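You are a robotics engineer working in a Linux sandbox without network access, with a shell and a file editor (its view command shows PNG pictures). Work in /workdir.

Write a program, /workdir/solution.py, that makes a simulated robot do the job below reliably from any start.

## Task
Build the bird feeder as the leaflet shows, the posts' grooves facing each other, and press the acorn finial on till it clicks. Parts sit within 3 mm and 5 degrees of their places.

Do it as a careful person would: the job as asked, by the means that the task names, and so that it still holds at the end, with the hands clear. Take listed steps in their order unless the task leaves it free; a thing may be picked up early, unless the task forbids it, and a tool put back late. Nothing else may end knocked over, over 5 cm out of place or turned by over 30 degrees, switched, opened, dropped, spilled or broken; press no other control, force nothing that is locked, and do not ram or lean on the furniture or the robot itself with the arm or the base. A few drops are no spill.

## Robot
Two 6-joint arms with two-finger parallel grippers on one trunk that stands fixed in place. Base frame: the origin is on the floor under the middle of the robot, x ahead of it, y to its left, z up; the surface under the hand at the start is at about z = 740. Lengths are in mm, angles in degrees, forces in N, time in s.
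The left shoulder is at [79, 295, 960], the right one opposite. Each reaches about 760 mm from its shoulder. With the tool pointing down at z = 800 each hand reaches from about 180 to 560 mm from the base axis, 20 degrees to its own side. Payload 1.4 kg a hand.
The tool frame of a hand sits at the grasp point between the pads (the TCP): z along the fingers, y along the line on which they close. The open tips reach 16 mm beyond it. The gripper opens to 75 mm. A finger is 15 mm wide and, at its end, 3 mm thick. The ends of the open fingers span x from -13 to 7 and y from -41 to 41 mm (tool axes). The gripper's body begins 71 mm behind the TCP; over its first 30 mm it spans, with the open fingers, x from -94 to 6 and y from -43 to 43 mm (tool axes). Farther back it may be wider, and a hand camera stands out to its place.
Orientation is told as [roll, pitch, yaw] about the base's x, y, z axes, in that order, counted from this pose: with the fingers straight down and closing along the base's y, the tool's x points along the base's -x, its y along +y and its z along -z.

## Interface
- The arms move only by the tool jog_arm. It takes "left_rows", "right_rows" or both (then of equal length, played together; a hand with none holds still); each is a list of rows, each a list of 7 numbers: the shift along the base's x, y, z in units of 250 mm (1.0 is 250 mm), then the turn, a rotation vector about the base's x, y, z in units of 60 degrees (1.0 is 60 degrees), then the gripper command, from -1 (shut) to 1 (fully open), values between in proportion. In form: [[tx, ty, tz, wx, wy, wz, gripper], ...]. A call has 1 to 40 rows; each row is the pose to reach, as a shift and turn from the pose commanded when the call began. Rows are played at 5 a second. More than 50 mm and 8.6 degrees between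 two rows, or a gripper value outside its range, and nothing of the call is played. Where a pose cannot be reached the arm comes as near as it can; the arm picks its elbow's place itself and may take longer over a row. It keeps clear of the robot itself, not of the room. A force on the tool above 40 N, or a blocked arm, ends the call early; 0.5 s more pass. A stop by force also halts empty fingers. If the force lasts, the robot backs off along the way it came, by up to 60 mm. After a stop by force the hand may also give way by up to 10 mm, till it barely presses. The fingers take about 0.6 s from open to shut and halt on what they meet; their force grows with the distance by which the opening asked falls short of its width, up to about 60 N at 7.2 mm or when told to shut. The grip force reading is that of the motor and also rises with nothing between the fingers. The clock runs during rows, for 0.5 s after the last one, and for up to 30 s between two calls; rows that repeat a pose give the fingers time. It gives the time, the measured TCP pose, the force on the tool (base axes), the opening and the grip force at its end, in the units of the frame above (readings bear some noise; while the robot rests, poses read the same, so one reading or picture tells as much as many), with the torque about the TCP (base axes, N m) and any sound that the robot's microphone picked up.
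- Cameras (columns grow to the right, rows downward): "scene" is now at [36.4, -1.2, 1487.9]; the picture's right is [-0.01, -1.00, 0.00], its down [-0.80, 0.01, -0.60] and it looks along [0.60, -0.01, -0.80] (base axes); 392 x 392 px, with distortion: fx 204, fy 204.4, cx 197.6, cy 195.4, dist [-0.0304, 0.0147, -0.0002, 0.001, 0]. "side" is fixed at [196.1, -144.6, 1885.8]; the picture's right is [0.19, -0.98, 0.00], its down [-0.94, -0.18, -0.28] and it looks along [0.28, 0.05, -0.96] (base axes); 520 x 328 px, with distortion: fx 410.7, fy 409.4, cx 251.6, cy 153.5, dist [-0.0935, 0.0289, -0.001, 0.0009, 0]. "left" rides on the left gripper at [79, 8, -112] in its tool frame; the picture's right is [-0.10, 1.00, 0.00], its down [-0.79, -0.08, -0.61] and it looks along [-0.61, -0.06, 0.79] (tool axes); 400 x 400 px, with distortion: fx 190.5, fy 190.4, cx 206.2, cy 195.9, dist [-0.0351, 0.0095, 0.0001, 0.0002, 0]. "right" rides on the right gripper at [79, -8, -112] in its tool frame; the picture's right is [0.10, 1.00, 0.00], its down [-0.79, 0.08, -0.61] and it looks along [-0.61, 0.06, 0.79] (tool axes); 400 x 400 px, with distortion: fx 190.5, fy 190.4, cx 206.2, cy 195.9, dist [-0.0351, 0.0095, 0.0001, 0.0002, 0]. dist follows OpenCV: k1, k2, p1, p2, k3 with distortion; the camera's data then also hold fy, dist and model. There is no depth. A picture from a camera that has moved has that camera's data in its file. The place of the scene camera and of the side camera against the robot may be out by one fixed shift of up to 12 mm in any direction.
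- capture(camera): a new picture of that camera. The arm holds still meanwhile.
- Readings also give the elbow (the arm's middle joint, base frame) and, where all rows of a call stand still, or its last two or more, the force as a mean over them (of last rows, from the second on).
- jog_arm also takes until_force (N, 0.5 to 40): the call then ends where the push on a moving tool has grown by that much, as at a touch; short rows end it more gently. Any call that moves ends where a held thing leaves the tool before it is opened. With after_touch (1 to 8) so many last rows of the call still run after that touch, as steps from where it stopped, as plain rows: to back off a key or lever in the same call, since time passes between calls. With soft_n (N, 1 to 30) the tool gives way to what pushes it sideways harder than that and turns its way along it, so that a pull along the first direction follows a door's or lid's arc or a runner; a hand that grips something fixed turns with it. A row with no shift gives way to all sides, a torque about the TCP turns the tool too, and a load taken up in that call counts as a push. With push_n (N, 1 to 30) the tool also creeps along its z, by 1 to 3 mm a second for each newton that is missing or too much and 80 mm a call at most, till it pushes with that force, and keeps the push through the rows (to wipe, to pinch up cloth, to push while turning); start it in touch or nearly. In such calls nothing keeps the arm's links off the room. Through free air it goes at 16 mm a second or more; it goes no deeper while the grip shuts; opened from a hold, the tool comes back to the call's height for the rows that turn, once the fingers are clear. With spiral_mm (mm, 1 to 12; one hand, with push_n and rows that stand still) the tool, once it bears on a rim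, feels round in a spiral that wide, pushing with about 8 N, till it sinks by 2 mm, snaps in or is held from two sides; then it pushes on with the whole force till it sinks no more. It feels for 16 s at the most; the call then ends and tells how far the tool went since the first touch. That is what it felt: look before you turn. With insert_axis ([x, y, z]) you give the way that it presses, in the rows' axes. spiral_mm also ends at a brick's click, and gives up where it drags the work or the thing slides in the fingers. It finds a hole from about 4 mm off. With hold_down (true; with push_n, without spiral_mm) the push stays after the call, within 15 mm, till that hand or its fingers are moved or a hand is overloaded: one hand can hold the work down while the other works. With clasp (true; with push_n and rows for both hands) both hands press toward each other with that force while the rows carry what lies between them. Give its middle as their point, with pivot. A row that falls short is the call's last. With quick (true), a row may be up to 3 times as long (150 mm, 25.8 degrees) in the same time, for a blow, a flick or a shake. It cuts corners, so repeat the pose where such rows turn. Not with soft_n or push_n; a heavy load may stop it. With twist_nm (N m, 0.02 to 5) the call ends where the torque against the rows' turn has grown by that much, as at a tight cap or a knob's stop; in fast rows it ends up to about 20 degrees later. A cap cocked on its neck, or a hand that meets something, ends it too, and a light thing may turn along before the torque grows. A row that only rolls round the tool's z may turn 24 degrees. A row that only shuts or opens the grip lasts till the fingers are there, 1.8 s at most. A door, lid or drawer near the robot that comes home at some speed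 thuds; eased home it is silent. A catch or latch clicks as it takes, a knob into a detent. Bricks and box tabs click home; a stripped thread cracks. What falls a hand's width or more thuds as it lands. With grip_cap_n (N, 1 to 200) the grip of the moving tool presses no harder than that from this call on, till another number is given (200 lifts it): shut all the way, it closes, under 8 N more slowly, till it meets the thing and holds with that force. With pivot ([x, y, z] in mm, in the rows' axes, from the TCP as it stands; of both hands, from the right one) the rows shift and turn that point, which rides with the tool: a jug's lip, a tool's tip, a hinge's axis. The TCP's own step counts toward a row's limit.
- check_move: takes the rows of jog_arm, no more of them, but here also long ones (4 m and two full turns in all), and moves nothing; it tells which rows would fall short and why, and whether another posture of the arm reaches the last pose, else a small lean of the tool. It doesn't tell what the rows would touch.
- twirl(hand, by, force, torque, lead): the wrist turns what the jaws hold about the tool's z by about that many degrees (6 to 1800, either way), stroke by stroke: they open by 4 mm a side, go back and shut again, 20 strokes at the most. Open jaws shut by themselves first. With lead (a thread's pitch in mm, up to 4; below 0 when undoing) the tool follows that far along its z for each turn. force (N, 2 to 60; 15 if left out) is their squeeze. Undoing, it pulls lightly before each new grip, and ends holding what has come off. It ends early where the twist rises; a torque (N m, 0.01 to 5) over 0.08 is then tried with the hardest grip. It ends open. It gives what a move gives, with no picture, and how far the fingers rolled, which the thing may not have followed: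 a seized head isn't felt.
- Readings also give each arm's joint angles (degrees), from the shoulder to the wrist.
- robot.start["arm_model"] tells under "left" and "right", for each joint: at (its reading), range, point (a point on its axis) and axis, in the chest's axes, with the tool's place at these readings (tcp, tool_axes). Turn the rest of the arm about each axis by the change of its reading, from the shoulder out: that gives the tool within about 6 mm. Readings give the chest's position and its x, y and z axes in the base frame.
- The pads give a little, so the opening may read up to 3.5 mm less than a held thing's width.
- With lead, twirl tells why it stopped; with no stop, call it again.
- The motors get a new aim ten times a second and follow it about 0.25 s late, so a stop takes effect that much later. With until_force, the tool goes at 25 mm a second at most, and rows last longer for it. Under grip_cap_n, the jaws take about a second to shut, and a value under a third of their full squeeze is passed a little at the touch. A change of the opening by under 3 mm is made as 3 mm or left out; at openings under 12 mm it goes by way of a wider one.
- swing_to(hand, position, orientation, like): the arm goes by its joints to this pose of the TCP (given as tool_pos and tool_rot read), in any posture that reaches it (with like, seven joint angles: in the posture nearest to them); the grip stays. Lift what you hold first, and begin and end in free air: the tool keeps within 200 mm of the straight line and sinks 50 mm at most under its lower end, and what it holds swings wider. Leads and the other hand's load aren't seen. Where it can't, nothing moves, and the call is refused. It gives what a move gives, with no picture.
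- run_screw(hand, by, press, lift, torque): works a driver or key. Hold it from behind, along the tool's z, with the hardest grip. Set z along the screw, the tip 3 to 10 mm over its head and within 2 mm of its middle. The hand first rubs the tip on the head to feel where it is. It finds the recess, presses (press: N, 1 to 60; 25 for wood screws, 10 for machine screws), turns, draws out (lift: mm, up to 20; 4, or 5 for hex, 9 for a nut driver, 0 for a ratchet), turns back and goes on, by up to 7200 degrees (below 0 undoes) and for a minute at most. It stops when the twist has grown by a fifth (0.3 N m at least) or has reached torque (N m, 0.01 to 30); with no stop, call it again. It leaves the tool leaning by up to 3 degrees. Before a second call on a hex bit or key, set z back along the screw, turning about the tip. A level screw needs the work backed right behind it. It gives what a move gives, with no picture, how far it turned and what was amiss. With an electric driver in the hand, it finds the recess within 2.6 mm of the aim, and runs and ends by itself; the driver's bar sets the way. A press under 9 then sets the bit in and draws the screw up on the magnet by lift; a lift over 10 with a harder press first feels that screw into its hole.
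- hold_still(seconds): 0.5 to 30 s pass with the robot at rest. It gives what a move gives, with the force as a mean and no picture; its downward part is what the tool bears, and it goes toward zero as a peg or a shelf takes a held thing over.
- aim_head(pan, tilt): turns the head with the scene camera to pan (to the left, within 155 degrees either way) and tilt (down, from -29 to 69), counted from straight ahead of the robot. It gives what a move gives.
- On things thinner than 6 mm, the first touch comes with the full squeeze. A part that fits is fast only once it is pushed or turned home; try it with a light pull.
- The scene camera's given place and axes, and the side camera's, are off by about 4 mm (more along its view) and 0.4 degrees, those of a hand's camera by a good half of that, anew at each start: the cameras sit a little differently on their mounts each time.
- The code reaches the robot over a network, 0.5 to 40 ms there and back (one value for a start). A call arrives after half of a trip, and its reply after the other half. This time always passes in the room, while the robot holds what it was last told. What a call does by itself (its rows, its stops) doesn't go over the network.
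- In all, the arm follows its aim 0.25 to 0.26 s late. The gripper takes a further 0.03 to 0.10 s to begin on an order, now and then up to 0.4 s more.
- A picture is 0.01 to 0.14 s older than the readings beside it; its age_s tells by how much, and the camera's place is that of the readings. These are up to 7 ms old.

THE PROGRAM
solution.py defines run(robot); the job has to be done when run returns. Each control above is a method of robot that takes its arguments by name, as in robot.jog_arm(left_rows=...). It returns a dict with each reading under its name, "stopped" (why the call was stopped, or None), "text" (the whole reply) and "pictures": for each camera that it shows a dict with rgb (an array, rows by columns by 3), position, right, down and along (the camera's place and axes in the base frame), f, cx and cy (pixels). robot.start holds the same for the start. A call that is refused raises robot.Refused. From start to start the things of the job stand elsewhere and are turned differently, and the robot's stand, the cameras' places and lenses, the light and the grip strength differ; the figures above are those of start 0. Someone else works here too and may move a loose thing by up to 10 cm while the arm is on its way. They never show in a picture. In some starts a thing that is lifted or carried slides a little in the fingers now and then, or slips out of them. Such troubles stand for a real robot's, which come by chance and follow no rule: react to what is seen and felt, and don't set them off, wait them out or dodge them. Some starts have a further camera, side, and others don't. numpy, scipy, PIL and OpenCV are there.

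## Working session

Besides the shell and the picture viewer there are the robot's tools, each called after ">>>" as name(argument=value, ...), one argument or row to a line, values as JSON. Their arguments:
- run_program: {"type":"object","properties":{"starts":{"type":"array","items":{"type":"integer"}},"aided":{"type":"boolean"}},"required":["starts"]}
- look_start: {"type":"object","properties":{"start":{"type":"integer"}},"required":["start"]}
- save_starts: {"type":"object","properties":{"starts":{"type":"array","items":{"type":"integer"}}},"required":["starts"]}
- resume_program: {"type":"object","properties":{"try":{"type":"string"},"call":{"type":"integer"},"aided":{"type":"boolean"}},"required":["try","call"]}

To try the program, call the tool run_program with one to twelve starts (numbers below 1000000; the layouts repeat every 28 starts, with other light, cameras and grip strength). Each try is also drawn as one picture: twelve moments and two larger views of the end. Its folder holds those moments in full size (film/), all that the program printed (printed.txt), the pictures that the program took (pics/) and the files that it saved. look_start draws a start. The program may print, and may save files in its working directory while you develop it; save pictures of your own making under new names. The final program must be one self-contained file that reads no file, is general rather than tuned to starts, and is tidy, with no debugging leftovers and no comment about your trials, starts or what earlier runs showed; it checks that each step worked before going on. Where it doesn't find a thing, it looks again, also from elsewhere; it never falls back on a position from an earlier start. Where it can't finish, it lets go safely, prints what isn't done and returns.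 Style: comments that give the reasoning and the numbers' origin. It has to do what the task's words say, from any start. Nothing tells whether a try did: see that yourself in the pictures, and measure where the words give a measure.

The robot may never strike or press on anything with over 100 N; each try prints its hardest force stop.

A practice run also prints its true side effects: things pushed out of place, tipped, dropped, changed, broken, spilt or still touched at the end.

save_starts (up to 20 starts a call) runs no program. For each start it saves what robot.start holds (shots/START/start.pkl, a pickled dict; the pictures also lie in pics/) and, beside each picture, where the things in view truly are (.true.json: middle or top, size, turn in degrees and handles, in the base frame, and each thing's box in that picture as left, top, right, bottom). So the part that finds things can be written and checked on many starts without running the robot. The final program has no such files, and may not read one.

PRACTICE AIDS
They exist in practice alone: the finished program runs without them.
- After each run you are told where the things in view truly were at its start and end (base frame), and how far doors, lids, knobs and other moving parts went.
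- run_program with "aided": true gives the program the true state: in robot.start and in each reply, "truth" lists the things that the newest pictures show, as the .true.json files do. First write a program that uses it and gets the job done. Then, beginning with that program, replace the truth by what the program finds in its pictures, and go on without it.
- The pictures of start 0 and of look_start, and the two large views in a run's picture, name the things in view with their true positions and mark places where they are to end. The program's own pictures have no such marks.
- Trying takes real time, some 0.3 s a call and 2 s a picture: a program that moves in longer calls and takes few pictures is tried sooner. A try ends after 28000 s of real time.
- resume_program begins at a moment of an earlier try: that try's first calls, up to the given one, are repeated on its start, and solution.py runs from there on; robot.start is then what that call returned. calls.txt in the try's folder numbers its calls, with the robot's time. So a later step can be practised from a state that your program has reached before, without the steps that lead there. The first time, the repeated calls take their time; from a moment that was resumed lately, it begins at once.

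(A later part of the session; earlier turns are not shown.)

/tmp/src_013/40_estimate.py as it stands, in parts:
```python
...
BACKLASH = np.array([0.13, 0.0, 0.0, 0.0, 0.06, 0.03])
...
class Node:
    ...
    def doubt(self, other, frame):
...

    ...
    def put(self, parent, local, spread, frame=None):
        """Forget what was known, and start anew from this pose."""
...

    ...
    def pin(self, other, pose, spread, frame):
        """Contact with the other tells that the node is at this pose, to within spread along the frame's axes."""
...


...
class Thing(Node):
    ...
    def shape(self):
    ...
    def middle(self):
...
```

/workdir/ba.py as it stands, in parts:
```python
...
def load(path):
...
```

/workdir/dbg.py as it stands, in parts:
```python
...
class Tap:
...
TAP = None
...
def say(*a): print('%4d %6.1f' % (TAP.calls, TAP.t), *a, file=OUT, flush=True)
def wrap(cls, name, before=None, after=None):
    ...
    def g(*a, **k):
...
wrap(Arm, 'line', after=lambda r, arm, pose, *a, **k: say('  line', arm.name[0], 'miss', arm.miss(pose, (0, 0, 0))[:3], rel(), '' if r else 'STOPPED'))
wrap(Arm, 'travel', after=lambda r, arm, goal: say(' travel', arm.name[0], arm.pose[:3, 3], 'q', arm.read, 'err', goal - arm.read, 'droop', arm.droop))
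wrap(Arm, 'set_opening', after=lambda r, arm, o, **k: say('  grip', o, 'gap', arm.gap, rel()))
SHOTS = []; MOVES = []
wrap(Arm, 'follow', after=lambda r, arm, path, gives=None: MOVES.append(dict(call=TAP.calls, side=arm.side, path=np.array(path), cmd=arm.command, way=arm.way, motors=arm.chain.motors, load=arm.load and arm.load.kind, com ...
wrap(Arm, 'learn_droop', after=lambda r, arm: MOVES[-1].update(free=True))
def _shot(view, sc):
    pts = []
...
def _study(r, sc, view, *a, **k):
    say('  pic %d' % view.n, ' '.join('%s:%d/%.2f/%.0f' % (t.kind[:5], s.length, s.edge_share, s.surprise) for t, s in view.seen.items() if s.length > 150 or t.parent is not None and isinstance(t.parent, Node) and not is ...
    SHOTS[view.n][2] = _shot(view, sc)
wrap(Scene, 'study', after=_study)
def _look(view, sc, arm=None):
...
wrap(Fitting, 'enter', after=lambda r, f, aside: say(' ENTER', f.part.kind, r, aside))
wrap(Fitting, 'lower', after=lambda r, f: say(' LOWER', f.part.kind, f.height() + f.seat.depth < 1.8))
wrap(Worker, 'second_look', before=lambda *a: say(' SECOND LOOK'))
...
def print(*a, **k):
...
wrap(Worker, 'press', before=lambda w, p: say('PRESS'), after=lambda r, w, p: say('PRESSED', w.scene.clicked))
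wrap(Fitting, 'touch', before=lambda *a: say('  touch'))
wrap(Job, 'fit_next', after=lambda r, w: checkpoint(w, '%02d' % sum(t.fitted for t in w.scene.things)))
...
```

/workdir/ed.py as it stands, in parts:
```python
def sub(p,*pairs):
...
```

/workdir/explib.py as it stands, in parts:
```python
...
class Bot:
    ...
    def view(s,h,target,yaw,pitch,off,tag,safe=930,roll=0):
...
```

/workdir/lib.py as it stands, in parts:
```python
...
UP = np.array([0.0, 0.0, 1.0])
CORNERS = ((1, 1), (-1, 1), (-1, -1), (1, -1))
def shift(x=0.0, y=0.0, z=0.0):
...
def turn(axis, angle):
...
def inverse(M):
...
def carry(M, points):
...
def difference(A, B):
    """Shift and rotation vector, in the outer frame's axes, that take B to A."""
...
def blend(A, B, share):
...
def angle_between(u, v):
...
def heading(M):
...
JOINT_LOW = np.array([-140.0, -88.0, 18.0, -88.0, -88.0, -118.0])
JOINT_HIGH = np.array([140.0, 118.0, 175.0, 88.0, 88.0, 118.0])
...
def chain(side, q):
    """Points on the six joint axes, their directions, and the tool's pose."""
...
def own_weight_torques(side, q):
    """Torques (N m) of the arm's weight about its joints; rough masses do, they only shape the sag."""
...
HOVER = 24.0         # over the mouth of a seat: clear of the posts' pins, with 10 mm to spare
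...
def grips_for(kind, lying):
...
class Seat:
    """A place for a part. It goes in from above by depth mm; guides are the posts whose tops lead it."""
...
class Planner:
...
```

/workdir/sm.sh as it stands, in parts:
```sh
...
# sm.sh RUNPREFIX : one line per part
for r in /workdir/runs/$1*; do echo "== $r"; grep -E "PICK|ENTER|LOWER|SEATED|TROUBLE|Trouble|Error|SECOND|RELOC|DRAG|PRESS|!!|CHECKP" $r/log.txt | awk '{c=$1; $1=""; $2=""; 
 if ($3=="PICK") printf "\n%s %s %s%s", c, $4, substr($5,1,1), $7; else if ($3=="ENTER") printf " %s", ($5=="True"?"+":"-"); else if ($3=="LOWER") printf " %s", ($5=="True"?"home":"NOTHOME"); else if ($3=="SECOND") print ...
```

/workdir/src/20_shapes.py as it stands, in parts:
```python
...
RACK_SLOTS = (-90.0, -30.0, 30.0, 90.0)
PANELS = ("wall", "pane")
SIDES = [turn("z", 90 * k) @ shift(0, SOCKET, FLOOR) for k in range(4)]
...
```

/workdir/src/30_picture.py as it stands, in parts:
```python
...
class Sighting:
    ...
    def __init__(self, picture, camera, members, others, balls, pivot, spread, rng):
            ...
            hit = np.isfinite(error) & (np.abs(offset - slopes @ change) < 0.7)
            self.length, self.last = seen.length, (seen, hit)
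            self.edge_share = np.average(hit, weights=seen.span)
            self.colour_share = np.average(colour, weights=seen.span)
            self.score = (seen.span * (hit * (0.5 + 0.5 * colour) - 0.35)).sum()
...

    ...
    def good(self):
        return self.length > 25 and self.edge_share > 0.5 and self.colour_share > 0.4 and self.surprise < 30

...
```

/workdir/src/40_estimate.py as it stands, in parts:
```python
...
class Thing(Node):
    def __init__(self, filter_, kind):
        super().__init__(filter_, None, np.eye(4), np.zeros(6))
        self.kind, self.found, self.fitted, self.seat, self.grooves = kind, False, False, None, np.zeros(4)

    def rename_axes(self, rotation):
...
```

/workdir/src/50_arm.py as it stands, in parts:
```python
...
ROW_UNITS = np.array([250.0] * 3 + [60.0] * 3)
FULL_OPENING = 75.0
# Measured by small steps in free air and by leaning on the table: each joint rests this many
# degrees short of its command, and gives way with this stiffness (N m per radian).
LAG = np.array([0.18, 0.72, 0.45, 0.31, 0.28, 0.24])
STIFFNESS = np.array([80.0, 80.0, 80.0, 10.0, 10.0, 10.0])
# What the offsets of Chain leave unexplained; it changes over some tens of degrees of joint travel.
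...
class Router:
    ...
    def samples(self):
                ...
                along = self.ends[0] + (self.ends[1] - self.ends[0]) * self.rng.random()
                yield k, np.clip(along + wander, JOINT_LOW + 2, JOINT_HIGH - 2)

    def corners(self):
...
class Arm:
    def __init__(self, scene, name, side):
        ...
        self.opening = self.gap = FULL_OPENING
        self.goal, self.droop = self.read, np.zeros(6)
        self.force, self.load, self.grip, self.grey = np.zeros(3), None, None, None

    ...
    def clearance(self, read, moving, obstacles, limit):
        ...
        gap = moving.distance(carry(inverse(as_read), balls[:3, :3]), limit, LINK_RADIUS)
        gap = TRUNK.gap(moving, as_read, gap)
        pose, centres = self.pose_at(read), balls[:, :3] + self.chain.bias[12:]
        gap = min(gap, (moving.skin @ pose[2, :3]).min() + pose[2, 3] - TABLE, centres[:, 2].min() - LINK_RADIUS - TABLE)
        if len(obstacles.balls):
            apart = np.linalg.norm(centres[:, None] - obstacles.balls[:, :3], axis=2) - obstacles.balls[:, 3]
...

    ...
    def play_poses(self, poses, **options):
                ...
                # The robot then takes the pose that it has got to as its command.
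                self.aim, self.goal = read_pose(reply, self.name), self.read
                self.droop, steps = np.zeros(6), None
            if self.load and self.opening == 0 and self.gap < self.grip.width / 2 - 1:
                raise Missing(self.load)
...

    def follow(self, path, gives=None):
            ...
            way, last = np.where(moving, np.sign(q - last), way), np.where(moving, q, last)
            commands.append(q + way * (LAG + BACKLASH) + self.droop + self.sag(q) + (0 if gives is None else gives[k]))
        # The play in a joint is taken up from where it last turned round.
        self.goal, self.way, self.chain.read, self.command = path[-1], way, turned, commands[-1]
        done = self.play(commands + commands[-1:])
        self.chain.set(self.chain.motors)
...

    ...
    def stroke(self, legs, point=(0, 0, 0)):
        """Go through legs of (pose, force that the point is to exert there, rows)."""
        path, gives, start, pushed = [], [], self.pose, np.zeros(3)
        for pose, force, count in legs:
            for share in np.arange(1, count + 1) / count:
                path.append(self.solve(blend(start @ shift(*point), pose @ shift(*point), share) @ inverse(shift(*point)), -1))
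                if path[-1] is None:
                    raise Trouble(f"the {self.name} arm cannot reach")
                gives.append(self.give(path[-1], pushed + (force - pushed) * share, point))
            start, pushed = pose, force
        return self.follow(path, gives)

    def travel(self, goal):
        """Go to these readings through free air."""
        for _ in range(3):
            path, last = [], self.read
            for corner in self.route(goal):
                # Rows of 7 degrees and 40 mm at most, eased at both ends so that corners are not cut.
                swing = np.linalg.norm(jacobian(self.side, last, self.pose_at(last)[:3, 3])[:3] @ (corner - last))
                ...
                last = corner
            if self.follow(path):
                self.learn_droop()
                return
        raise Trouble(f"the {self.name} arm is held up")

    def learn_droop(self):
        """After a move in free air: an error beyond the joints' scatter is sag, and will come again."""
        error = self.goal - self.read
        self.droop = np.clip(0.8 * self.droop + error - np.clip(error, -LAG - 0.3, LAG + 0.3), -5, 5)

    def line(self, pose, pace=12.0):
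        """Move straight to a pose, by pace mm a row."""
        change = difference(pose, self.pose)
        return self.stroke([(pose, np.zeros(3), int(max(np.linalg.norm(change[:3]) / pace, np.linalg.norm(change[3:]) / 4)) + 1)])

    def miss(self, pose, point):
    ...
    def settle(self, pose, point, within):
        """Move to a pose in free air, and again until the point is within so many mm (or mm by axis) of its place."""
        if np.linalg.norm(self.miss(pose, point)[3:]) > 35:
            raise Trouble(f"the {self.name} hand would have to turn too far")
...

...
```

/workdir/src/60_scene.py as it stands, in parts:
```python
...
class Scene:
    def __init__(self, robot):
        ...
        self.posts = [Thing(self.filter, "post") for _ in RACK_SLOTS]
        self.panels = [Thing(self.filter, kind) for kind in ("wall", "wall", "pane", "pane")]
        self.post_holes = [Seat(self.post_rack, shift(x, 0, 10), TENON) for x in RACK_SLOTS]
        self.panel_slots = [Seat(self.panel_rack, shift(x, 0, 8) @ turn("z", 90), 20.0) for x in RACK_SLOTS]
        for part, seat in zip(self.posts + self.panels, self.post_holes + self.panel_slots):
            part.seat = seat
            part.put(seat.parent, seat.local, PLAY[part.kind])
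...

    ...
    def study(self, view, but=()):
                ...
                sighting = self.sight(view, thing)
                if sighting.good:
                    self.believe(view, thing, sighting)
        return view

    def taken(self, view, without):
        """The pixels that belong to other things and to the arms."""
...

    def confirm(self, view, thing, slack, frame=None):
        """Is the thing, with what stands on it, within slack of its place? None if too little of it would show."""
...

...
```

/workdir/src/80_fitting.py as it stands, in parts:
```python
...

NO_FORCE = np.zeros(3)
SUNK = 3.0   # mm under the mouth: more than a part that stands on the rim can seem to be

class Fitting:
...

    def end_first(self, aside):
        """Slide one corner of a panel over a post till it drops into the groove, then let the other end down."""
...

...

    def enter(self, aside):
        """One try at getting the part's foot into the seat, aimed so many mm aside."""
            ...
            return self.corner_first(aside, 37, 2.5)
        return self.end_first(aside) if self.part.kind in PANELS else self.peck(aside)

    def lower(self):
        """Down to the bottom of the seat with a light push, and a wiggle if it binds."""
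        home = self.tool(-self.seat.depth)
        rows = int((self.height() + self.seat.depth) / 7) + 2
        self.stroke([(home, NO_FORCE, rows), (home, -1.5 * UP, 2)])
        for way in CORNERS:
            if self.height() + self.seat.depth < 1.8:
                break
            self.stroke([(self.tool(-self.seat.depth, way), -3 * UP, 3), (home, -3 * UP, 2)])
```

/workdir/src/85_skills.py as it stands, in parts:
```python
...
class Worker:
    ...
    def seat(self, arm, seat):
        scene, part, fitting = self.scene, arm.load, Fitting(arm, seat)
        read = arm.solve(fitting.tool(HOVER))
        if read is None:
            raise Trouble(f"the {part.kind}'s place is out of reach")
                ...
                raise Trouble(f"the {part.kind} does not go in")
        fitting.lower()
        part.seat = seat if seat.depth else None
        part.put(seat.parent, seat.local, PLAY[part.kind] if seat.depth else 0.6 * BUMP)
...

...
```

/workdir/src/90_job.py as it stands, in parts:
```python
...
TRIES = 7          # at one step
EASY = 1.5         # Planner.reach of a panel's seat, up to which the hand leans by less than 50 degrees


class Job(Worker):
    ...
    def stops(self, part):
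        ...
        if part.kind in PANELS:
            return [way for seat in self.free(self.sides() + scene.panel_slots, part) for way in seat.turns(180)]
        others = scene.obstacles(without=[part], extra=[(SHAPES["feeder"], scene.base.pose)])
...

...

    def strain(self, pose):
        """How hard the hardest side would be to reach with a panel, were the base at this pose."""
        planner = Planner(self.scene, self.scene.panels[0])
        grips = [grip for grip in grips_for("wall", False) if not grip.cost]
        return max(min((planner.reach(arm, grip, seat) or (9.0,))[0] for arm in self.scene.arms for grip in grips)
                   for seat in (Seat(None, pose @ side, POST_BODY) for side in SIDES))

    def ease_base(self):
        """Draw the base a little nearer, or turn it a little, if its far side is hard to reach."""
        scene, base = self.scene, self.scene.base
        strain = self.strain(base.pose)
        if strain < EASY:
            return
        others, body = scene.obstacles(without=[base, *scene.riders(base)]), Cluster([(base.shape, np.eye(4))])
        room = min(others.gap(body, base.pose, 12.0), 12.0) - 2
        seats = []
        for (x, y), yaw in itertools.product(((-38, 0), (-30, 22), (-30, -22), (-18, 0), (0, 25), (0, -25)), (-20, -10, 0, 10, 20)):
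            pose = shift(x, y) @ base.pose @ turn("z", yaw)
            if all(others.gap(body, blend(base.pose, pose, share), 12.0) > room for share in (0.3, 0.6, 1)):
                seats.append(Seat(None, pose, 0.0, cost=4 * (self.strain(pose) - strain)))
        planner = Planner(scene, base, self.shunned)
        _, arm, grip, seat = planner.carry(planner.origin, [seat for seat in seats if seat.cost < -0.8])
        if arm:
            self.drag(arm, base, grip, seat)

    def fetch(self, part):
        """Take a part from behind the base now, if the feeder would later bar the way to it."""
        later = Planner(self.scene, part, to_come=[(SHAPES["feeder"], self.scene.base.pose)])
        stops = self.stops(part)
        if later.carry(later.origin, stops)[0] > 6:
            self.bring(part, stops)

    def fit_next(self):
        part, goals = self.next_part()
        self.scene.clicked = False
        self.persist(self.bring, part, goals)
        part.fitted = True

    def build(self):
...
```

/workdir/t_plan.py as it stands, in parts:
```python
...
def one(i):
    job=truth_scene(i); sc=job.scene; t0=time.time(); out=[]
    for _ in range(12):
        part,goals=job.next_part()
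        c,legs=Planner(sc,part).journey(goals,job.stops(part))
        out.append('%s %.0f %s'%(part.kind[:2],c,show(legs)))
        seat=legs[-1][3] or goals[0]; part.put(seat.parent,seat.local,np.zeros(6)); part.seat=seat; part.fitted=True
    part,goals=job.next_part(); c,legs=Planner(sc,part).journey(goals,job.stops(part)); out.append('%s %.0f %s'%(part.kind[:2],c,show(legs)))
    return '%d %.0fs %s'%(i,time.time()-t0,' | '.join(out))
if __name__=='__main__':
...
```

```bash
cd /workdir && cp -r src /tmp/src_019 && python3 - <<'E'
from ed import sub
sub('src/50_arm.py',
'''# Measured by small steps in free air and by leaning on the table: each joint rests this many
# degrees short of its command, and gives way with this stiffness (N m per radian).
LAG = np.array([0.18, 0.72, 0.45, 0.31, 0.28, 0.24])
''','''# Measured by small steps in free air and by leaning on the table: each joint rests this many degrees
# short of its command, more for each N m that it bears, and gives way with this stiffness (N m per radian).
LAG = np.array([0.19, 0.24, 0.10, 0.21, 0.25, 0.26])
LAG_PER_TORQUE = np.array([0.0, 0.04, 0.05, 0.10, 0.29, 0.0])
''',
'''        self.goal, self.droop = self.read, np.zeros(6)
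''','',
'''                self.aim, self.goal = read_pose(reply, self.name), self.read
                self.droop, steps = np.zeros(6), None
''','''                self.aim, steps = read_pose(reply, self.name), None
''',
'''            commands.append(q + way * (LAG + BACKLASH) + self.droop + self.sag(q) + (0 if gives is None else gives[k]))
''','''            lag = LAG + BACKLASH + LAG_PER_TORQUE * np.abs(own_weight_torques(self.side, q))
            commands.append(q + way * lag + self.sag(q) + (0 if gives is None else gives[k]))
''',
'''        self.goal, self.way, self.chain.read, self.command = path[-1], way, turned, commands[-1]
''','''        self.chain.read = turned
''',
'''        path, gives, start, pushed = [], [], self.pose, np.zeros(3)
        for pose, force, count in legs:
            for share in np.arange(1, count + 1) / count:
                path.append(self.solve(blend(start @ shift(*point), pose @ shift(*point), share) @ inverse(shift(*point)), -1))
                if path[-1] is None:
                    raise Trouble(f"the {self.name} arm cannot reach")
                gives.append(self.give(path[-1], pushed + (force - pushed) * share, point))
            start, pushed = pose, force
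        return self.follow(path, gives)
''','''        def reach(pose):
            read = self.solve(pose, -1)
            if read is None:
                raise Trouble(f"the {self.name} arm cannot reach")
            return read

        path, gives, start, pushed, offset = [], [], self.pose, np.zeros(3), shift(*point)
        for pose, force, count in legs:
            # A joint that turns by more than 3 degrees a row swings past its place.
            count = max(count, int(np.abs(reach(pose) - (path[-1] if path else self.read)).max() / 3) + 1)
            for share in np.arange(1, count + 1) / count:
                path.append(reach(blend(start @ offset, pose @ offset, share) @ inverse(offset)))
                gives.append(self.give(path[-1], pushed + (force - pushed) * share, point))
            start, pushed = pose, force
        return self.follow(path, gives)
''',
'''            if self.follow(path):
                self.learn_droop()
                return
''','''            if self.follow(path):
                return
''',
'''    def learn_droop(self):
        """After a move in free air: an error beyond the joints' scatter is sag, and will come again."""
        error = self.goal - self.read
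        self.droop = np.clip(0.8 * self.droop + error - np.clip(error, -LAG - 0.3, LAG + 0.3), -5, 5)

''','',
'''        change = difference(pose, self.pose)
        return self.stroke([(pose, np.zeros(3), int(max(np.linalg.norm(change[:3]) / pace, np.linalg.norm(change[3:]) / 4)) + 1)])
''','''        return self.stroke([(pose, NO_FORCE, int(math.dist(pose[:3, 3], self.pose[:3, 3]) / pace) + 2)])
''',
'''            self.learn_droop()
            if np.linalg.norm(self.miss''','''            if np.linalg.norm(self.miss''',
'''FULL_OPENING = 75.0
''','''FULL_OPENING = 75.0
NO_FORCE = np.zeros(3)
''',
'''        gap = TRUNK.gap(moving, as_read, gap)
''','''        gap = TRUNK.gap(moving, as_read, gap)
        # Over the waist's axis the arm would swing round.
        gap = min(gap, (balls[-1, :2] - (60, 300 * self.side)) @ turn("z", read[0])[:2, 0] - 30)
''',
'''                yield k, np.clip(along + wander, JOINT_LOW + 2, JOINT_HIGH - 2)
''','''                yield k, np.clip(along + wander, JOINT_LOW + 12, JOINT_HIGH - 12)
''')
sub('src/80_fitting.py','''NO_FORCE = np.zeros(3)
''','')
s=open('src/80_fitting.py').read()
a=s.index('    def end_first'); b=s.index('    def enter(')
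s=s[:a]+'''    def between_posts(self, aside):
        """Lead a panel into both grooves from the side.

        A post leans by up to 6 mm at the lightest touch, so it cannot guide a corner from above. But
        one that an edge holds aside falls upright as soon as that edge is swept past its groove.
        """
        def pose(way, height, outward, across=0.0, lean=12):
            return self.tool(height, aside + way * (outward, across), (way[0] * lean, 0), way * (PANEL_HALF, 0))

        way = self.choose(lambda way: [pose(way, 6, -6.5), pose(way, -11, 7.5, 0, 0)])
        corner = way * (PANEL_HALF, 0)
        # The panel is 4.3 mm longer at each end than the gap; this lean keeps its other end over the pin.
        self.arm.settle(pose(way, 6, -6.5), carry(self.part.local, (*corner, 0)), (1.7, 2.5, 4.0))
        if not any(self.stroke([(pose(way, -depth, -6.5), NO_FORCE, 4)], corner) for depth in (5, 6, 8)):
            return False
        sweep = [(pose(way, -8, -2, across), NO_FORCE, rows) for across, rows in ((0, 3), (3.5, 3), (-3.5, 6), (0, 3))]
        # Pushing that post aside makes room for the other end.
        if not self.stroke([*sweep, (pose(way, -9, 7.5, 0, 10), NO_FORCE, 4), (pose(way, -11, 7.5, 0, 0), NO_FORCE, 6)], -corner):
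            return False
        self.sweep(12, way * (1, 3.5))
        return True

    def sweep(self, depth, aside):
        along, across = aside
        self.stroke([(self.tool(-depth, (along, y)), NO_FORCE, rows)
                     for y, rows in ((0, 4), (across, 3), (-across, 6), (across / 2, 5), (0, 2))])

'''+s[b:]
s=s.replace('self.end_first(aside)','self.between_posts(aside)')
a=s.index('    def lower(')
s=s[:a]+'''    def lower(self):
        """Down to the bottom of the seat with a light push, and a wiggle if it binds. Tells whether it got there."""
        home = self.tool(-self.seat.depth)
        for way in CORNERS:
            rows = int((self.height() + self.seat.depth) / 7) + 2
            self.stroke([(home, NO_FORCE, rows), (home, -1.5 * UP, 2)])
            short = self.height() + self.seat.depth
            if short < 1.8 or (self.part.kind in PANELS and short < 5):
                return True
            if self.part.kind in PANELS:
                # An edge that has missed its groove wedges 9 mm or more over the floor.
                self.stroke([(self.tool(-20), NO_FORCE, 12)])
                self.sweep(14, np.multiply(way, (1, 5)))
            else:
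                self.stroke([(self.tool(-self.seat.depth, way), -3 * UP, 3), (home, -3 * UP, 2)])
        return self.height() + self.seat.depth < 4
'''
open('src/80_fitting.py','w').write(s)

sub('src/30_picture.py','''            self.length, self.last = seen.length, (seen, hit)
            self.edge_share = np.average(hit, weights=seen.span)
''','''            self.length = seen.length
            # Lines within the outline may well be too faint or too close together to show.
            self.edge_share = np.average(hit, weights=seen.span * np.where(hit | (seen.sides == "").any(1), 1, 0.4))
''','''self.edge_share > 0.5 and self.colour_share > 0.4 and self.surprise < 30''','''self.edge_share > 0.55 and self.colour_share > 0.4 and self.surprise < 45''')
sub('src/40_estimate.py','''        self.kind, self.found, self.fitted, self.seat, self.grooves = kind, False, False, None, np.zeros(4)
''','''        self.kind, self.found, self.fitted, self.seat = kind, False, False, None
        self.grooves, self.tints = np.zeros(4), []
''')
sub('src/60_scene.py','''                if sighting.good:
                    self.believe(view, thing, sighting)
        return view
''','''                if sighting.good:
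                    self.believe(view, thing, sighting)
        if self.panel_rack in view.seen and all(panel.parent is self.panel_rack for panel in self.panels):
            self.note_tints(view)
''','''    def confirm(self''','''    def note_tints(self, view):
        """Tell the walls from the panes, which take 0.15 or more of log red out of what lies behind them."""
        for panel in self.panels:
            eye = carry(inverse(panel.pose), view.camera.pose[:3, 3])
            if abs(eye[1]) > 0.15 * np.linalg.norm(eye):
                points = [(x, math.copysign(2, eye[1]), z) for x in (-28, 0, 28) for z in (45, 65, 85)]
                red = self.sample(view, panel, view.picture.chroma[..., 0], points)
                panel.tints += list(red[np.isfinite(red)])
        self.panels.sort(key=lambda panel: -np.median(panel.tints or 0.04))
        for panel, kind in zip(self.panels, PANEL_KINDS):
            panel.kind = kind

    def confirm(self''','''for kind in ("wall", "wall", "pane", "pane")]''','''for kind in PANEL_KINDS]''',
'''        self.post_holes = [Seat(self.post_rack, shift(x, 0, 10), TENON) for x in RACK_SLOTS]
        self.panel_slots = [Seat(self.panel_rack, shift(x, 0, 8) @ turn("z", 90), 20.0) for x in RACK_SLOTS]
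        for part, seat in zip(self.posts + self.panels, self.post_holes + self.panel_slots):
''','''        self.post_holes = [Seat(self.post_rack, shift(x, 0, 10), TENON) for x in RACK_SLOTS]
        slots = [Seat(self.panel_rack, shift(x, 0, 8) @ turn("z", 90), 20.0) for x in RACK_SLOTS]
        for part, seat in zip(self.posts + self.panels, self.post_holes + slots):
''')
s=open('src/20_shapes.py').read().replace('PANELS = ("wall", "pane")','PANELS = ("wall", "wall", "pane", "pane")'); open('src/20_shapes.py','w').write(s)
s=open('src/60_scene.py').read().replace('PANEL_KINDS','PANELS'); open('src/60_scene.py','w').write(s)
sub('src/85_skills.py','''        scene, part, fitting = self.scene, arm.load, Fitting(arm, seat)
''','''        scene, part, fitting = self.scene, arm.load, Fitting(arm, seat)
        self.park(self.other(arm))
''','''        fitting.lower()
        part.seat''','''        if not fitting.lower():
            arm.line(fitting.tool(HOVER), 8)
            raise Trouble(f"the {part.kind} does not go home")
        part.seat''',
'''        for _ in range(3):
            arm.stroke([(seat.pose @ held, 1.5 * way / np.linalg.norm(way), 12), (seat.pose @ held, NO_FORCE, 2)], grip.point)
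''','''        for _ in range(3):
            pull, rows = 1.5 * way / max(np.linalg.norm(way), 15), int(np.linalg.norm(way) / 6) + 8
            arm.stroke([(seat.pose @ held, pull, rows), (seat.pose @ held, NO_FORCE, 2)], grip.point)
''')
sub('src/90_job.py','''self.free(self.sides() + scene.panel_slots, part)''','''self.free(self.sides(), part)''')
s=open('src/90_job.py').read()
a=s.index('    def strain('); b=s.index('    def fit_next')
s=s[:a]+'''    def strain(self, pose):
        """How hard the hardest side would be to reach with a panel, were the base at this pose."""
        planner = Planner(self.scene, self.scene.panels[0])
        grips = [grip for grip in grips_for("wall", False) if not grip.cost]
        # The hand that is far from the rack gets a panel only by way of a stop.
        arms = list(zip(self.nearest_arms(self.scene.panel_rack.middle), (0.0, 0.5)))
        return max(min((planner.reach(arm, grip, seat) or (6.0,))[0] + extra for arm, extra in arms for grip in grips)
                   for seat in (Seat(None, pose @ side, POST_BODY) for side in SIDES))

    def ease_base(self):
        """Draw the base nearer, or turn it, if one of its sides is hard to reach."""
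        scene, base = self.scene, self.scene.base
        strain = self.strain(base.pose)
        if strain < EASY:
            return
        others, body = scene.obstacles(without=[base, *scene.riders(base)]), Cluster([(base.shape, np.eye(4))])
        room = others.gap(body, base.pose, 30.0) - 2
        seats = []
        for x, y, yaw in itertools.product((0, -25, -50, -80, -120, -160), (-60, -30, 0, 30, 60), range(-45, 46, 15)):
            pose, steps = shift(x, y) @ base.pose @ turn("z", yaw), int(math.hypot(x, y, 2 * yaw) / 20) + 1
            if (x == 0 or pose[0, 3] > NEAREST) and others.gap(body, pose, 30.0) > room and all(
                    others.gap(body, blend(base.pose, pose, k / steps), 14.0) > min(room, 12) for k in range(1, steps)):
                effort = math.hypot(x, y, 2 * yaw) / 70
                seats.append(Seat(None, pose, 0.0, cost=4 * (self.strain(pose) - strain) + effort))
        planner = Planner(scene, base, self.shunned)
        _, arm, grip, seat = planner.carry(planner.origin, [seat for seat in seats if seat.cost < -0.5])
        if arm:
            self.drag(arm, base, grip, seat)

    def fetch(self, part):
        """Take a part from behind the base now, if the feeder would later bar the way to it."""
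        later = Planner(self.scene, part, to_come=[(SHAPES["feeder"], self.scene.base.pose)])
        if later.carry(later.origin, [later.origin])[0] > 6:
            stops = self.stops(part)
            if self.journey(part, stops)[0] < math.inf:
                self.bring(part, stops)

'''+s[b:]
s=s.replace('''EASY = 1.5         # Planner.reach of a panel's seat, up to which the hand leans by less than 50 degrees
''','''EASY = 1.5         # Planner.reach of a panel's seat, up to which the hand leans by less than 50 degrees
NEAREST = 380.0    # the base's corners then stay 20 mm or more from the table's near edge
''')
open('src/90_job.py','w').write(s)
sub('dbg.py',''', 'droop', arm.droop))''','''))''',
'''wrap(Arm, 'follow', after=lambda r, arm, path, gives=None: MOVES.append(dict(call=TAP.calls, side=arm.side, path=np.array(path), cmd=arm.command, way=arm.way, motors=arm.chain.motors, load=arm.load and arm.load.kind, com=arm.load and carry(arm.load.local, arm.load.shape.centre), free=False, force=arm.force)))
wrap(Arm, 'learn_droop', after=lambda r, arm: MOVES[-1].update(free=True))
''','',
'''    SHOTS[view.n][2] = _shot(view, sc)
wrap(Scene, 'study\'''','''    SHOTS[view.n][2] = _shot(view, sc)
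    for arm in sc.arms:
        if view.camera is arm.camera: MOVES.append(dict(n=view.n, side=arm.side, motors=arm.chain.motors, read=arm.read, camera=arm.camera.pose, slop=arm.tool.local, mount=arm.camera.local, load=arm.load and arm.load.kind, seen={t.kind: s.length for t, s in view.seen.items()}, doubt=arm.camera.doubt(sc.base, arm.pose), base=sc.base.pose))
wrap(Scene, 'study\'''',
"say(' LOWER', f.part.kind, f.height() + f.seat.depth < 1.8)","say(' LOWER', f.part.kind, r)",
"wrap(Fitting, 'touch'","wrap(Fitting, 'sweep', before=lambda *a: say('  sweep'))\nwrap(Worker, 'survey', after=lambda r, w: say('TINTS', [(p.kind, len(p.tints), round(float(np.median(p.tints or 9)), 2), p.middle[:2].round()) for p in w.scene.panels]))\nwrap(Fitting, 'touch'")
sub('sm.sh','SECOND|RELOC|','SECOND|RELOC|TINTS|')
E
./build.sh dbg.py prog.py; cat > t_plan.py.new <<'E'
E
rm t_plan.py.new; python3 - <<'E'
from ed import sub
sub('t_plan.py','''    for _ in range(12):
''','''    def drag(arm,thing,grip,seat):
        d=difference(seat.pose,thing.pose); out.append('DRAG %s %d,%d,%d %.1f>%.1f'%(arm.name[0],d[0],d[1],d[5],job.strain(thing.pose),job.strain(seat.pose))); thing.put(None,seat.pose,np.zeros(6))
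    def bring(part,goals):
        c,legs=job.journey(part,goals); out.append('FETCH '+part.kind[:3]+' '+show(legs)); part.put(None,legs[-1][3].pose,np.zeros(6))
    job.drag,job.bring=drag,bring
    for k in range(12):
        if k==1:
            job.ease_base()
            for p in (sc.acorn,sc.cupola,sc.frame): job.fetch(p)
''',"""out.append('%s %.0f %s'%(part.kind[:2],c,show(legs)))
        seat""","""out.append('%s %s%s'%(part.kind[:2],show(legs),'!%.0f'%c if c>5*len(legs)+2 else ''))
        seat""","' | '.join(out)","'|'.join(out)")
E
time python3 t_plan.py
```

```text
0 11s co r19|DRAG r -25,0,14 2.0>1.0|po l39+r19|po l34|po l34+r0|po l34|wa l54|wa l25|pa l39|pa l25|fr r19|ro r45|cu r29|ac 8 r88+r63
1 3s co l19|po l19+r14|po l19|po l19|po l14|wa l39|wa l25|pa r34|pa l25|fr r9|ro r39|cu r39|ac 3 l42
2 4s co r9|po l4|po l14|po l14|po l9|wa l4+r25|wa l4|pa l14|pa l14|fr r4|ro r19|cu r19|ac 4 l47
3 6s co r19|DRAG r -50,0,15 2.7>1.1|po l19+r19|po l25|po l25+r14|po l29|wa l54|wa l29|pa l39|pa l29|fr r14|ro r25|cu r29|ac 3 r83
4 4s co r29|FETCH aco r63|po l25+r19|po l29|po l59|po l39|wa l45|wa l25|pa r29|pa l25|fr r14|ro r50|cu r39|ac 2 l67
5 3s co r9|po l34+r14|po l34+r0|po l29|po l29|wa l50|wa l19|pa l25|pa l25|fr r14|ro r25|cu r39|ac 3 r73
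6 3s co r9|po l34+r9|po l29|po l29+r9|po l25|wa l29|wa l19|pa l25|pa l19|fr r9|ro r19|cu r19|ac 3 r53
7 3s co r9|po l19+r19|po l25|po l25|po l19|wa l45|wa l25|pa r29|pa l25|fr r9|ro r25|cu r29|ac 3 l73
8 6s co r19|DRAG r -25,0,14 1.5>1.1|po l25+r25|po l25+r4|po l29|po l29|wa l45+r29|wa l45|pa l39|pa l29|fr r19|ro r65|cu r29|ac 5 r92
9 9s co r29|po l19+r14|po l25|po l45|po l34|wa l34|wa l19|pa r29|pa l25|fr r9|ro r19|cu r39|ac 8 r88+r63
10 3s co r19|po l14|po l14|po l0|po l19|wa l9|wa l4|pa l19|pa l14|fr r9|ro r19|cu r29|ac 4 r78
11 10s co r19|po l19+l14|po l19|po l25|po l19|wa l25|wa l14|pa l19|pa l19|fr r19|ro r34|cu r39|ac 7 r88+r63
12 3s co r9|po l29+r14|po l29|po l29+l14|po l29|wa l45|wa l25|pa l29|pa l25|fr r14|ro r25|cu r39|ac 2 r73
13 4s co r19|po l14|po l14|po l4|po l14|wa l29|wa l14|pa l25|pa l19|fr r14|ro r29|cu r9+l29|ac 3 l73
14 5s co r39|DRAG r 0,0,45 1.7>1.1|po l19+r25|po l19+r4|po l19|po l19|wa l39+r29|wa l39|pa l39|pa l29|fr r19|ro r25|cu r29|ac 4 r88
15 15s co r39|DRAG l -80,0,-15 1.7>1.2|po l19+r34|po l19+r25|po l25|po l19|wa l29+r34|wa l29|pa l39|pa l29|fr r25|ro r34|cu r39|ac 7 r88+r63
16 3s co l39|po l29+r34|po l29|po l29+l25|po l29|wa l45|wa l29|pa l39|pa l25|fr r25|ro r34|cu l29|ac 3 r83
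17 12s co r29|DRAG r 0,-30,-15 1.9>1.6|po l19+r19|po l19+l29|po l19|po l19|wa l29+r45|wa l34|pa r29|pa l29|fr r14|ro r29|cu l39|ac 8 r117+r63
18 5s co r9|po l29+r19|po l29+r0|po l25|po l25|wa l29+r29|wa l29|pa l34|pa l25|fr r14|ro r25|cu r29|ac 2 r63
19 9s co l19|po l19+r14|po l25|po l19+r9|po l29|wa l45|wa l19|pa l29|pa l19|fr r9|ro r19|cu r29|ac 7 r88+r63
20 12s co r9|po l19+r19|po l25|po l29|po l19|wa l25+l50|wa l25|pa l29|pa r34|fr r19|ro r34|cu r29|ac 7 r102+r57
21 8s co r9|DRAG r -25,30,29 1.7>1.0|po l19+r19|po l9|po l19|po l14|wa l25+r29|wa l25|pa l34|pa l25|fr r4|ro r25|cu l39|ac 2 r63
22 7s co r19|DRAG r 0,-30,-14 3.8>2.2|po l34+r34|po r54|po l29+r25|po l29|wa l50+r54!12|wa l50+r50|pa l50|pa -!inf|fr r19|ro r34|cu r39|ac 2 r63
23 3s co r19|po l19+r14|po l9|po l19|po l19|wa l34|wa l14|pa l25|pa l19|fr r9|ro r19|cu l29|ac 3 r42
24 4s co r39|po r34|po l19+r4|po l29|po l25|wa l34+r19|wa l45|pa l45|pa l34|fr r14|ro r34|cu r19|ac 2 r57
25 4s co l19|DRAG l 0,0,15 1.8>1.1|po l19+l29|po l19|po l9|po l19|wa l34|wa l19|pa l34|pa l19|fr r29|ro r45|cu l29|ac 3 l67
26 11s co r19|po l34|po l34|po l19|po l14|wa l25+l34|wa l25|pa r25|pa r29|fr r4|ro r25|cu l29|ac 8 r102+r63
27 17s co r9|DRAG r -25,0,15 1.5>1.0|po l50+r19|po l50+r0|po l54|po -!inf|wa r54|wa l50|pa l39|pa l34|fr r14|ro r29|cu r50|ac inf -
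real	1m49.694s
user	3m28.542s
sys	0m0.312s
```

```bash
cd /workdir && cat > t1.py <<'E'
from t_plan import *
job=truth_scene(27); sc=job.scene
print(sc.post_rack.pose[:3,3],heading(sc.post_rack.pose),sc.leaflet.pose[:3,3],heading(sc.leaflet.pose))
for p in sc.posts+[sc.acorn]:
    pl=Planner(sc,p); o=pl.origin
    ok=[(a.name[0],round(angle_between((o.pose@g.pose)[:3,2],-UP)),round(pl.reach(a,g,o)[0],1),round(pl.room(a,g,o),1)) for a in sc.arms for g in grips_for(p.kind,p is sc.acorn) if pl.reach(a,g,o)]
    print(p.middle,ok[:14],len(ok))
E
python3 t1.py
```

```text
[705.03 119.04 740.  ] -105.2128896651451 [ 911.72 -102.23  740.  ] -0.11512467548872352
[728.64 205.88 813.51] [('l', 50, np.float64(1.5), 0.0), ('l', 55, np.float64(1.2), np.float64(0.0)), ('l', 60, np.float64(1.3), np.float64(0.1)), ('l', 65, np.float64(1.4), np.float64(0.2)), ('l', 70, np.float64(1.6), np.float64(0.3)), ('l', 75, np.float64(1.8), np.float64(0.2)), ('l', 50, np.float64(1.3), 0.0), ('l', 60, np.float64(1.3), np.float64(0.2)), ('l', 70, np.float64(1.6), np.float64(0.3)), ('l', 80, np.float64(2.1), np.float64(0.4)), ('l', 90, np.float64(2.9), inf)] 11
[712.9  147.98 813.51] [('l', 50, np.float64(1.2), np.float64(0.2)), ('l', 55, np.float64(1.2), inf), ('l', 60, np.float64(1.2), inf), ('l', 65, np.float64(1.4), inf), ('l', 70, np.float64(1.6), inf), ('l', 75, np.float64(1.8), inf), ('l', 50, np.float64(1.1), inf), ('l', 60, np.float64(1.2), inf), ('l', 70, np.float64(1.6), inf), ('l', 80, np.float64(2.1), inf), ('l', 90, np.float64(2.9), inf)] 11
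[697.15  90.08 813.5 ] [('l', 50, np.float64(1.2), inf), ('l', 55, np.float64(1.2), inf), ('l', 60, np.float64(1.3), inf), ('l', 65, np.float64(1.4), inf), ('l', 70, np.float64(1.6), inf), ('l', 75, np.float64(1.8), inf), ('l', 50, np.float64(1.1), inf), ('l', 60, np.float64(1.2), inf), ('l', 70, np.float64(1.6), inf), ('l', 80, np.float64(2.1), inf), ('l', 90, np.float64(2.9), inf)] 11
[681.41  32.19 813.5 ] [('l', 50, np.float64(1.6), np.float64(1.1)), ('l', 55, np.float64(1.2), inf), ('l', 60, np.float64(1.3), inf), ('l', 65, np.float64(1.4), inf), ('l', 70, np.float64(1.6), inf), ('l', 75, np.float64(1.8), inf), ('l', 50, np.float64(1.3), inf), ('l', 60, np.float64(1.3), inf), ('l', 70, np.float64(1.6), inf), ('l', 80, np.float64(2.1), inf), ('l', 90, np.float64(2.9), inf), ('r', 80, np.float64(2.9), inf), ('r', 90, np.float64(3.4), inf), ('r', 80, np.float64(4.6), np.float64(0.5))] 15
[ 717.  -121.   751.5] [('r', 55, np.float64(1.6), inf), ('r', 50, np.float64(1.3), inf), ('r', 55, np.float64(1.3), inf), ('r', 50, np.float64(1.2), inf), ('r', 55, np.float64(1.2), inf), ('r', 50, np.float64(1.3), inf), ('r', 55, np.float64(1.2), inf), ('r', 55, np.float64(1.5), inf)] 8
```

>>> look_start(
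  start=27,
)

```text
t: 0.0
left_tool_pos: [258.2, 467.3, 963.6]
left_tool_rot: [0.5, 0.3, 0.1]
left_ft_force: [-0.2, 0.1, 0.3]
left_torque: [-0.02, -0.03, 0.02]
left_finger_gap: 75.0
left_grip_force: 0.0
left_joint angles: [-34.3, 5.0, 0.0, 103.2, 71.8, 90.6, -34.2]
left_elbow: [96.1, 323.9, 1223.0]
right_tool_pos: [305.0, -135.9, 964.9]
right_tool_rot: [0.7, -0.4, 0.0]
right_ft_force: [0.1, -0.7, -0.4]
right_torque: [0.03, -0.02, 0.02]
right_finger_gap: 75.0
right_grip_force: 0.1
right_joint angles: [29.4, 12.6, 0.0, 93.9, 72.8, 89.6, 29.4]
right_elbow: [127.2, -262.0, 1217.8]
chest position: [0.3, -0.1, 960.2]
chest axes: [[1.0, -0.0002, 0.0], [0.0002, 1.0, 0.0], [0.0, 0.0, 1.0]]
head pan, tilt: [-13.5, 55.7]
pictures: runs/020_start27/pics/000_scene.png, runs/020_start27/pics/000_right.png, runs/020_start27/pics/000_left.png, runs/020_start27/pics/000_side.png
```

```bash
cd /workdir && ls && wc -l src/*.py
```

```text
an1.py
an10.py
an11.py
an12.py
an13.py
an2.py
an3.py
an4.py
an5.py
an6.py
an7.py
an8.py
an9.py
armfit.py
ba.py
ba2.py
ba26.pkl
ba26b.pkl
body_xy.pkl
build.sh
dbg.py
ed.py
explib.py
kin0.py
lay.py
ld.py
lg.sh
lib.py
log.txt
models0.py
p_acorn.py
p_body.py
pics
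prog.py
runs
sheet.py
shots
show.py
sm.sh
solution.py
src
start0
startcams.pkl
t1.py
t2.py
t3.py
t4.py
t_acorn.py
t_gamma.py
t_plan.py
t_scene.py
t_sheet.py
t_track.py
t_why.py
t_x.py
v
vis.py
   162 src/10_geometry.py
   225 src/20_shapes.py
   345 src/30_picture.py
   148 src/40_estimate.py
   313 src/50_arm.py
   273 src/60_scene.py
   179 src/70_plan.py
   126 src/80_fitting.py
   260 src/85_skills.py
   182 src/90_job.py
  2213 total
```

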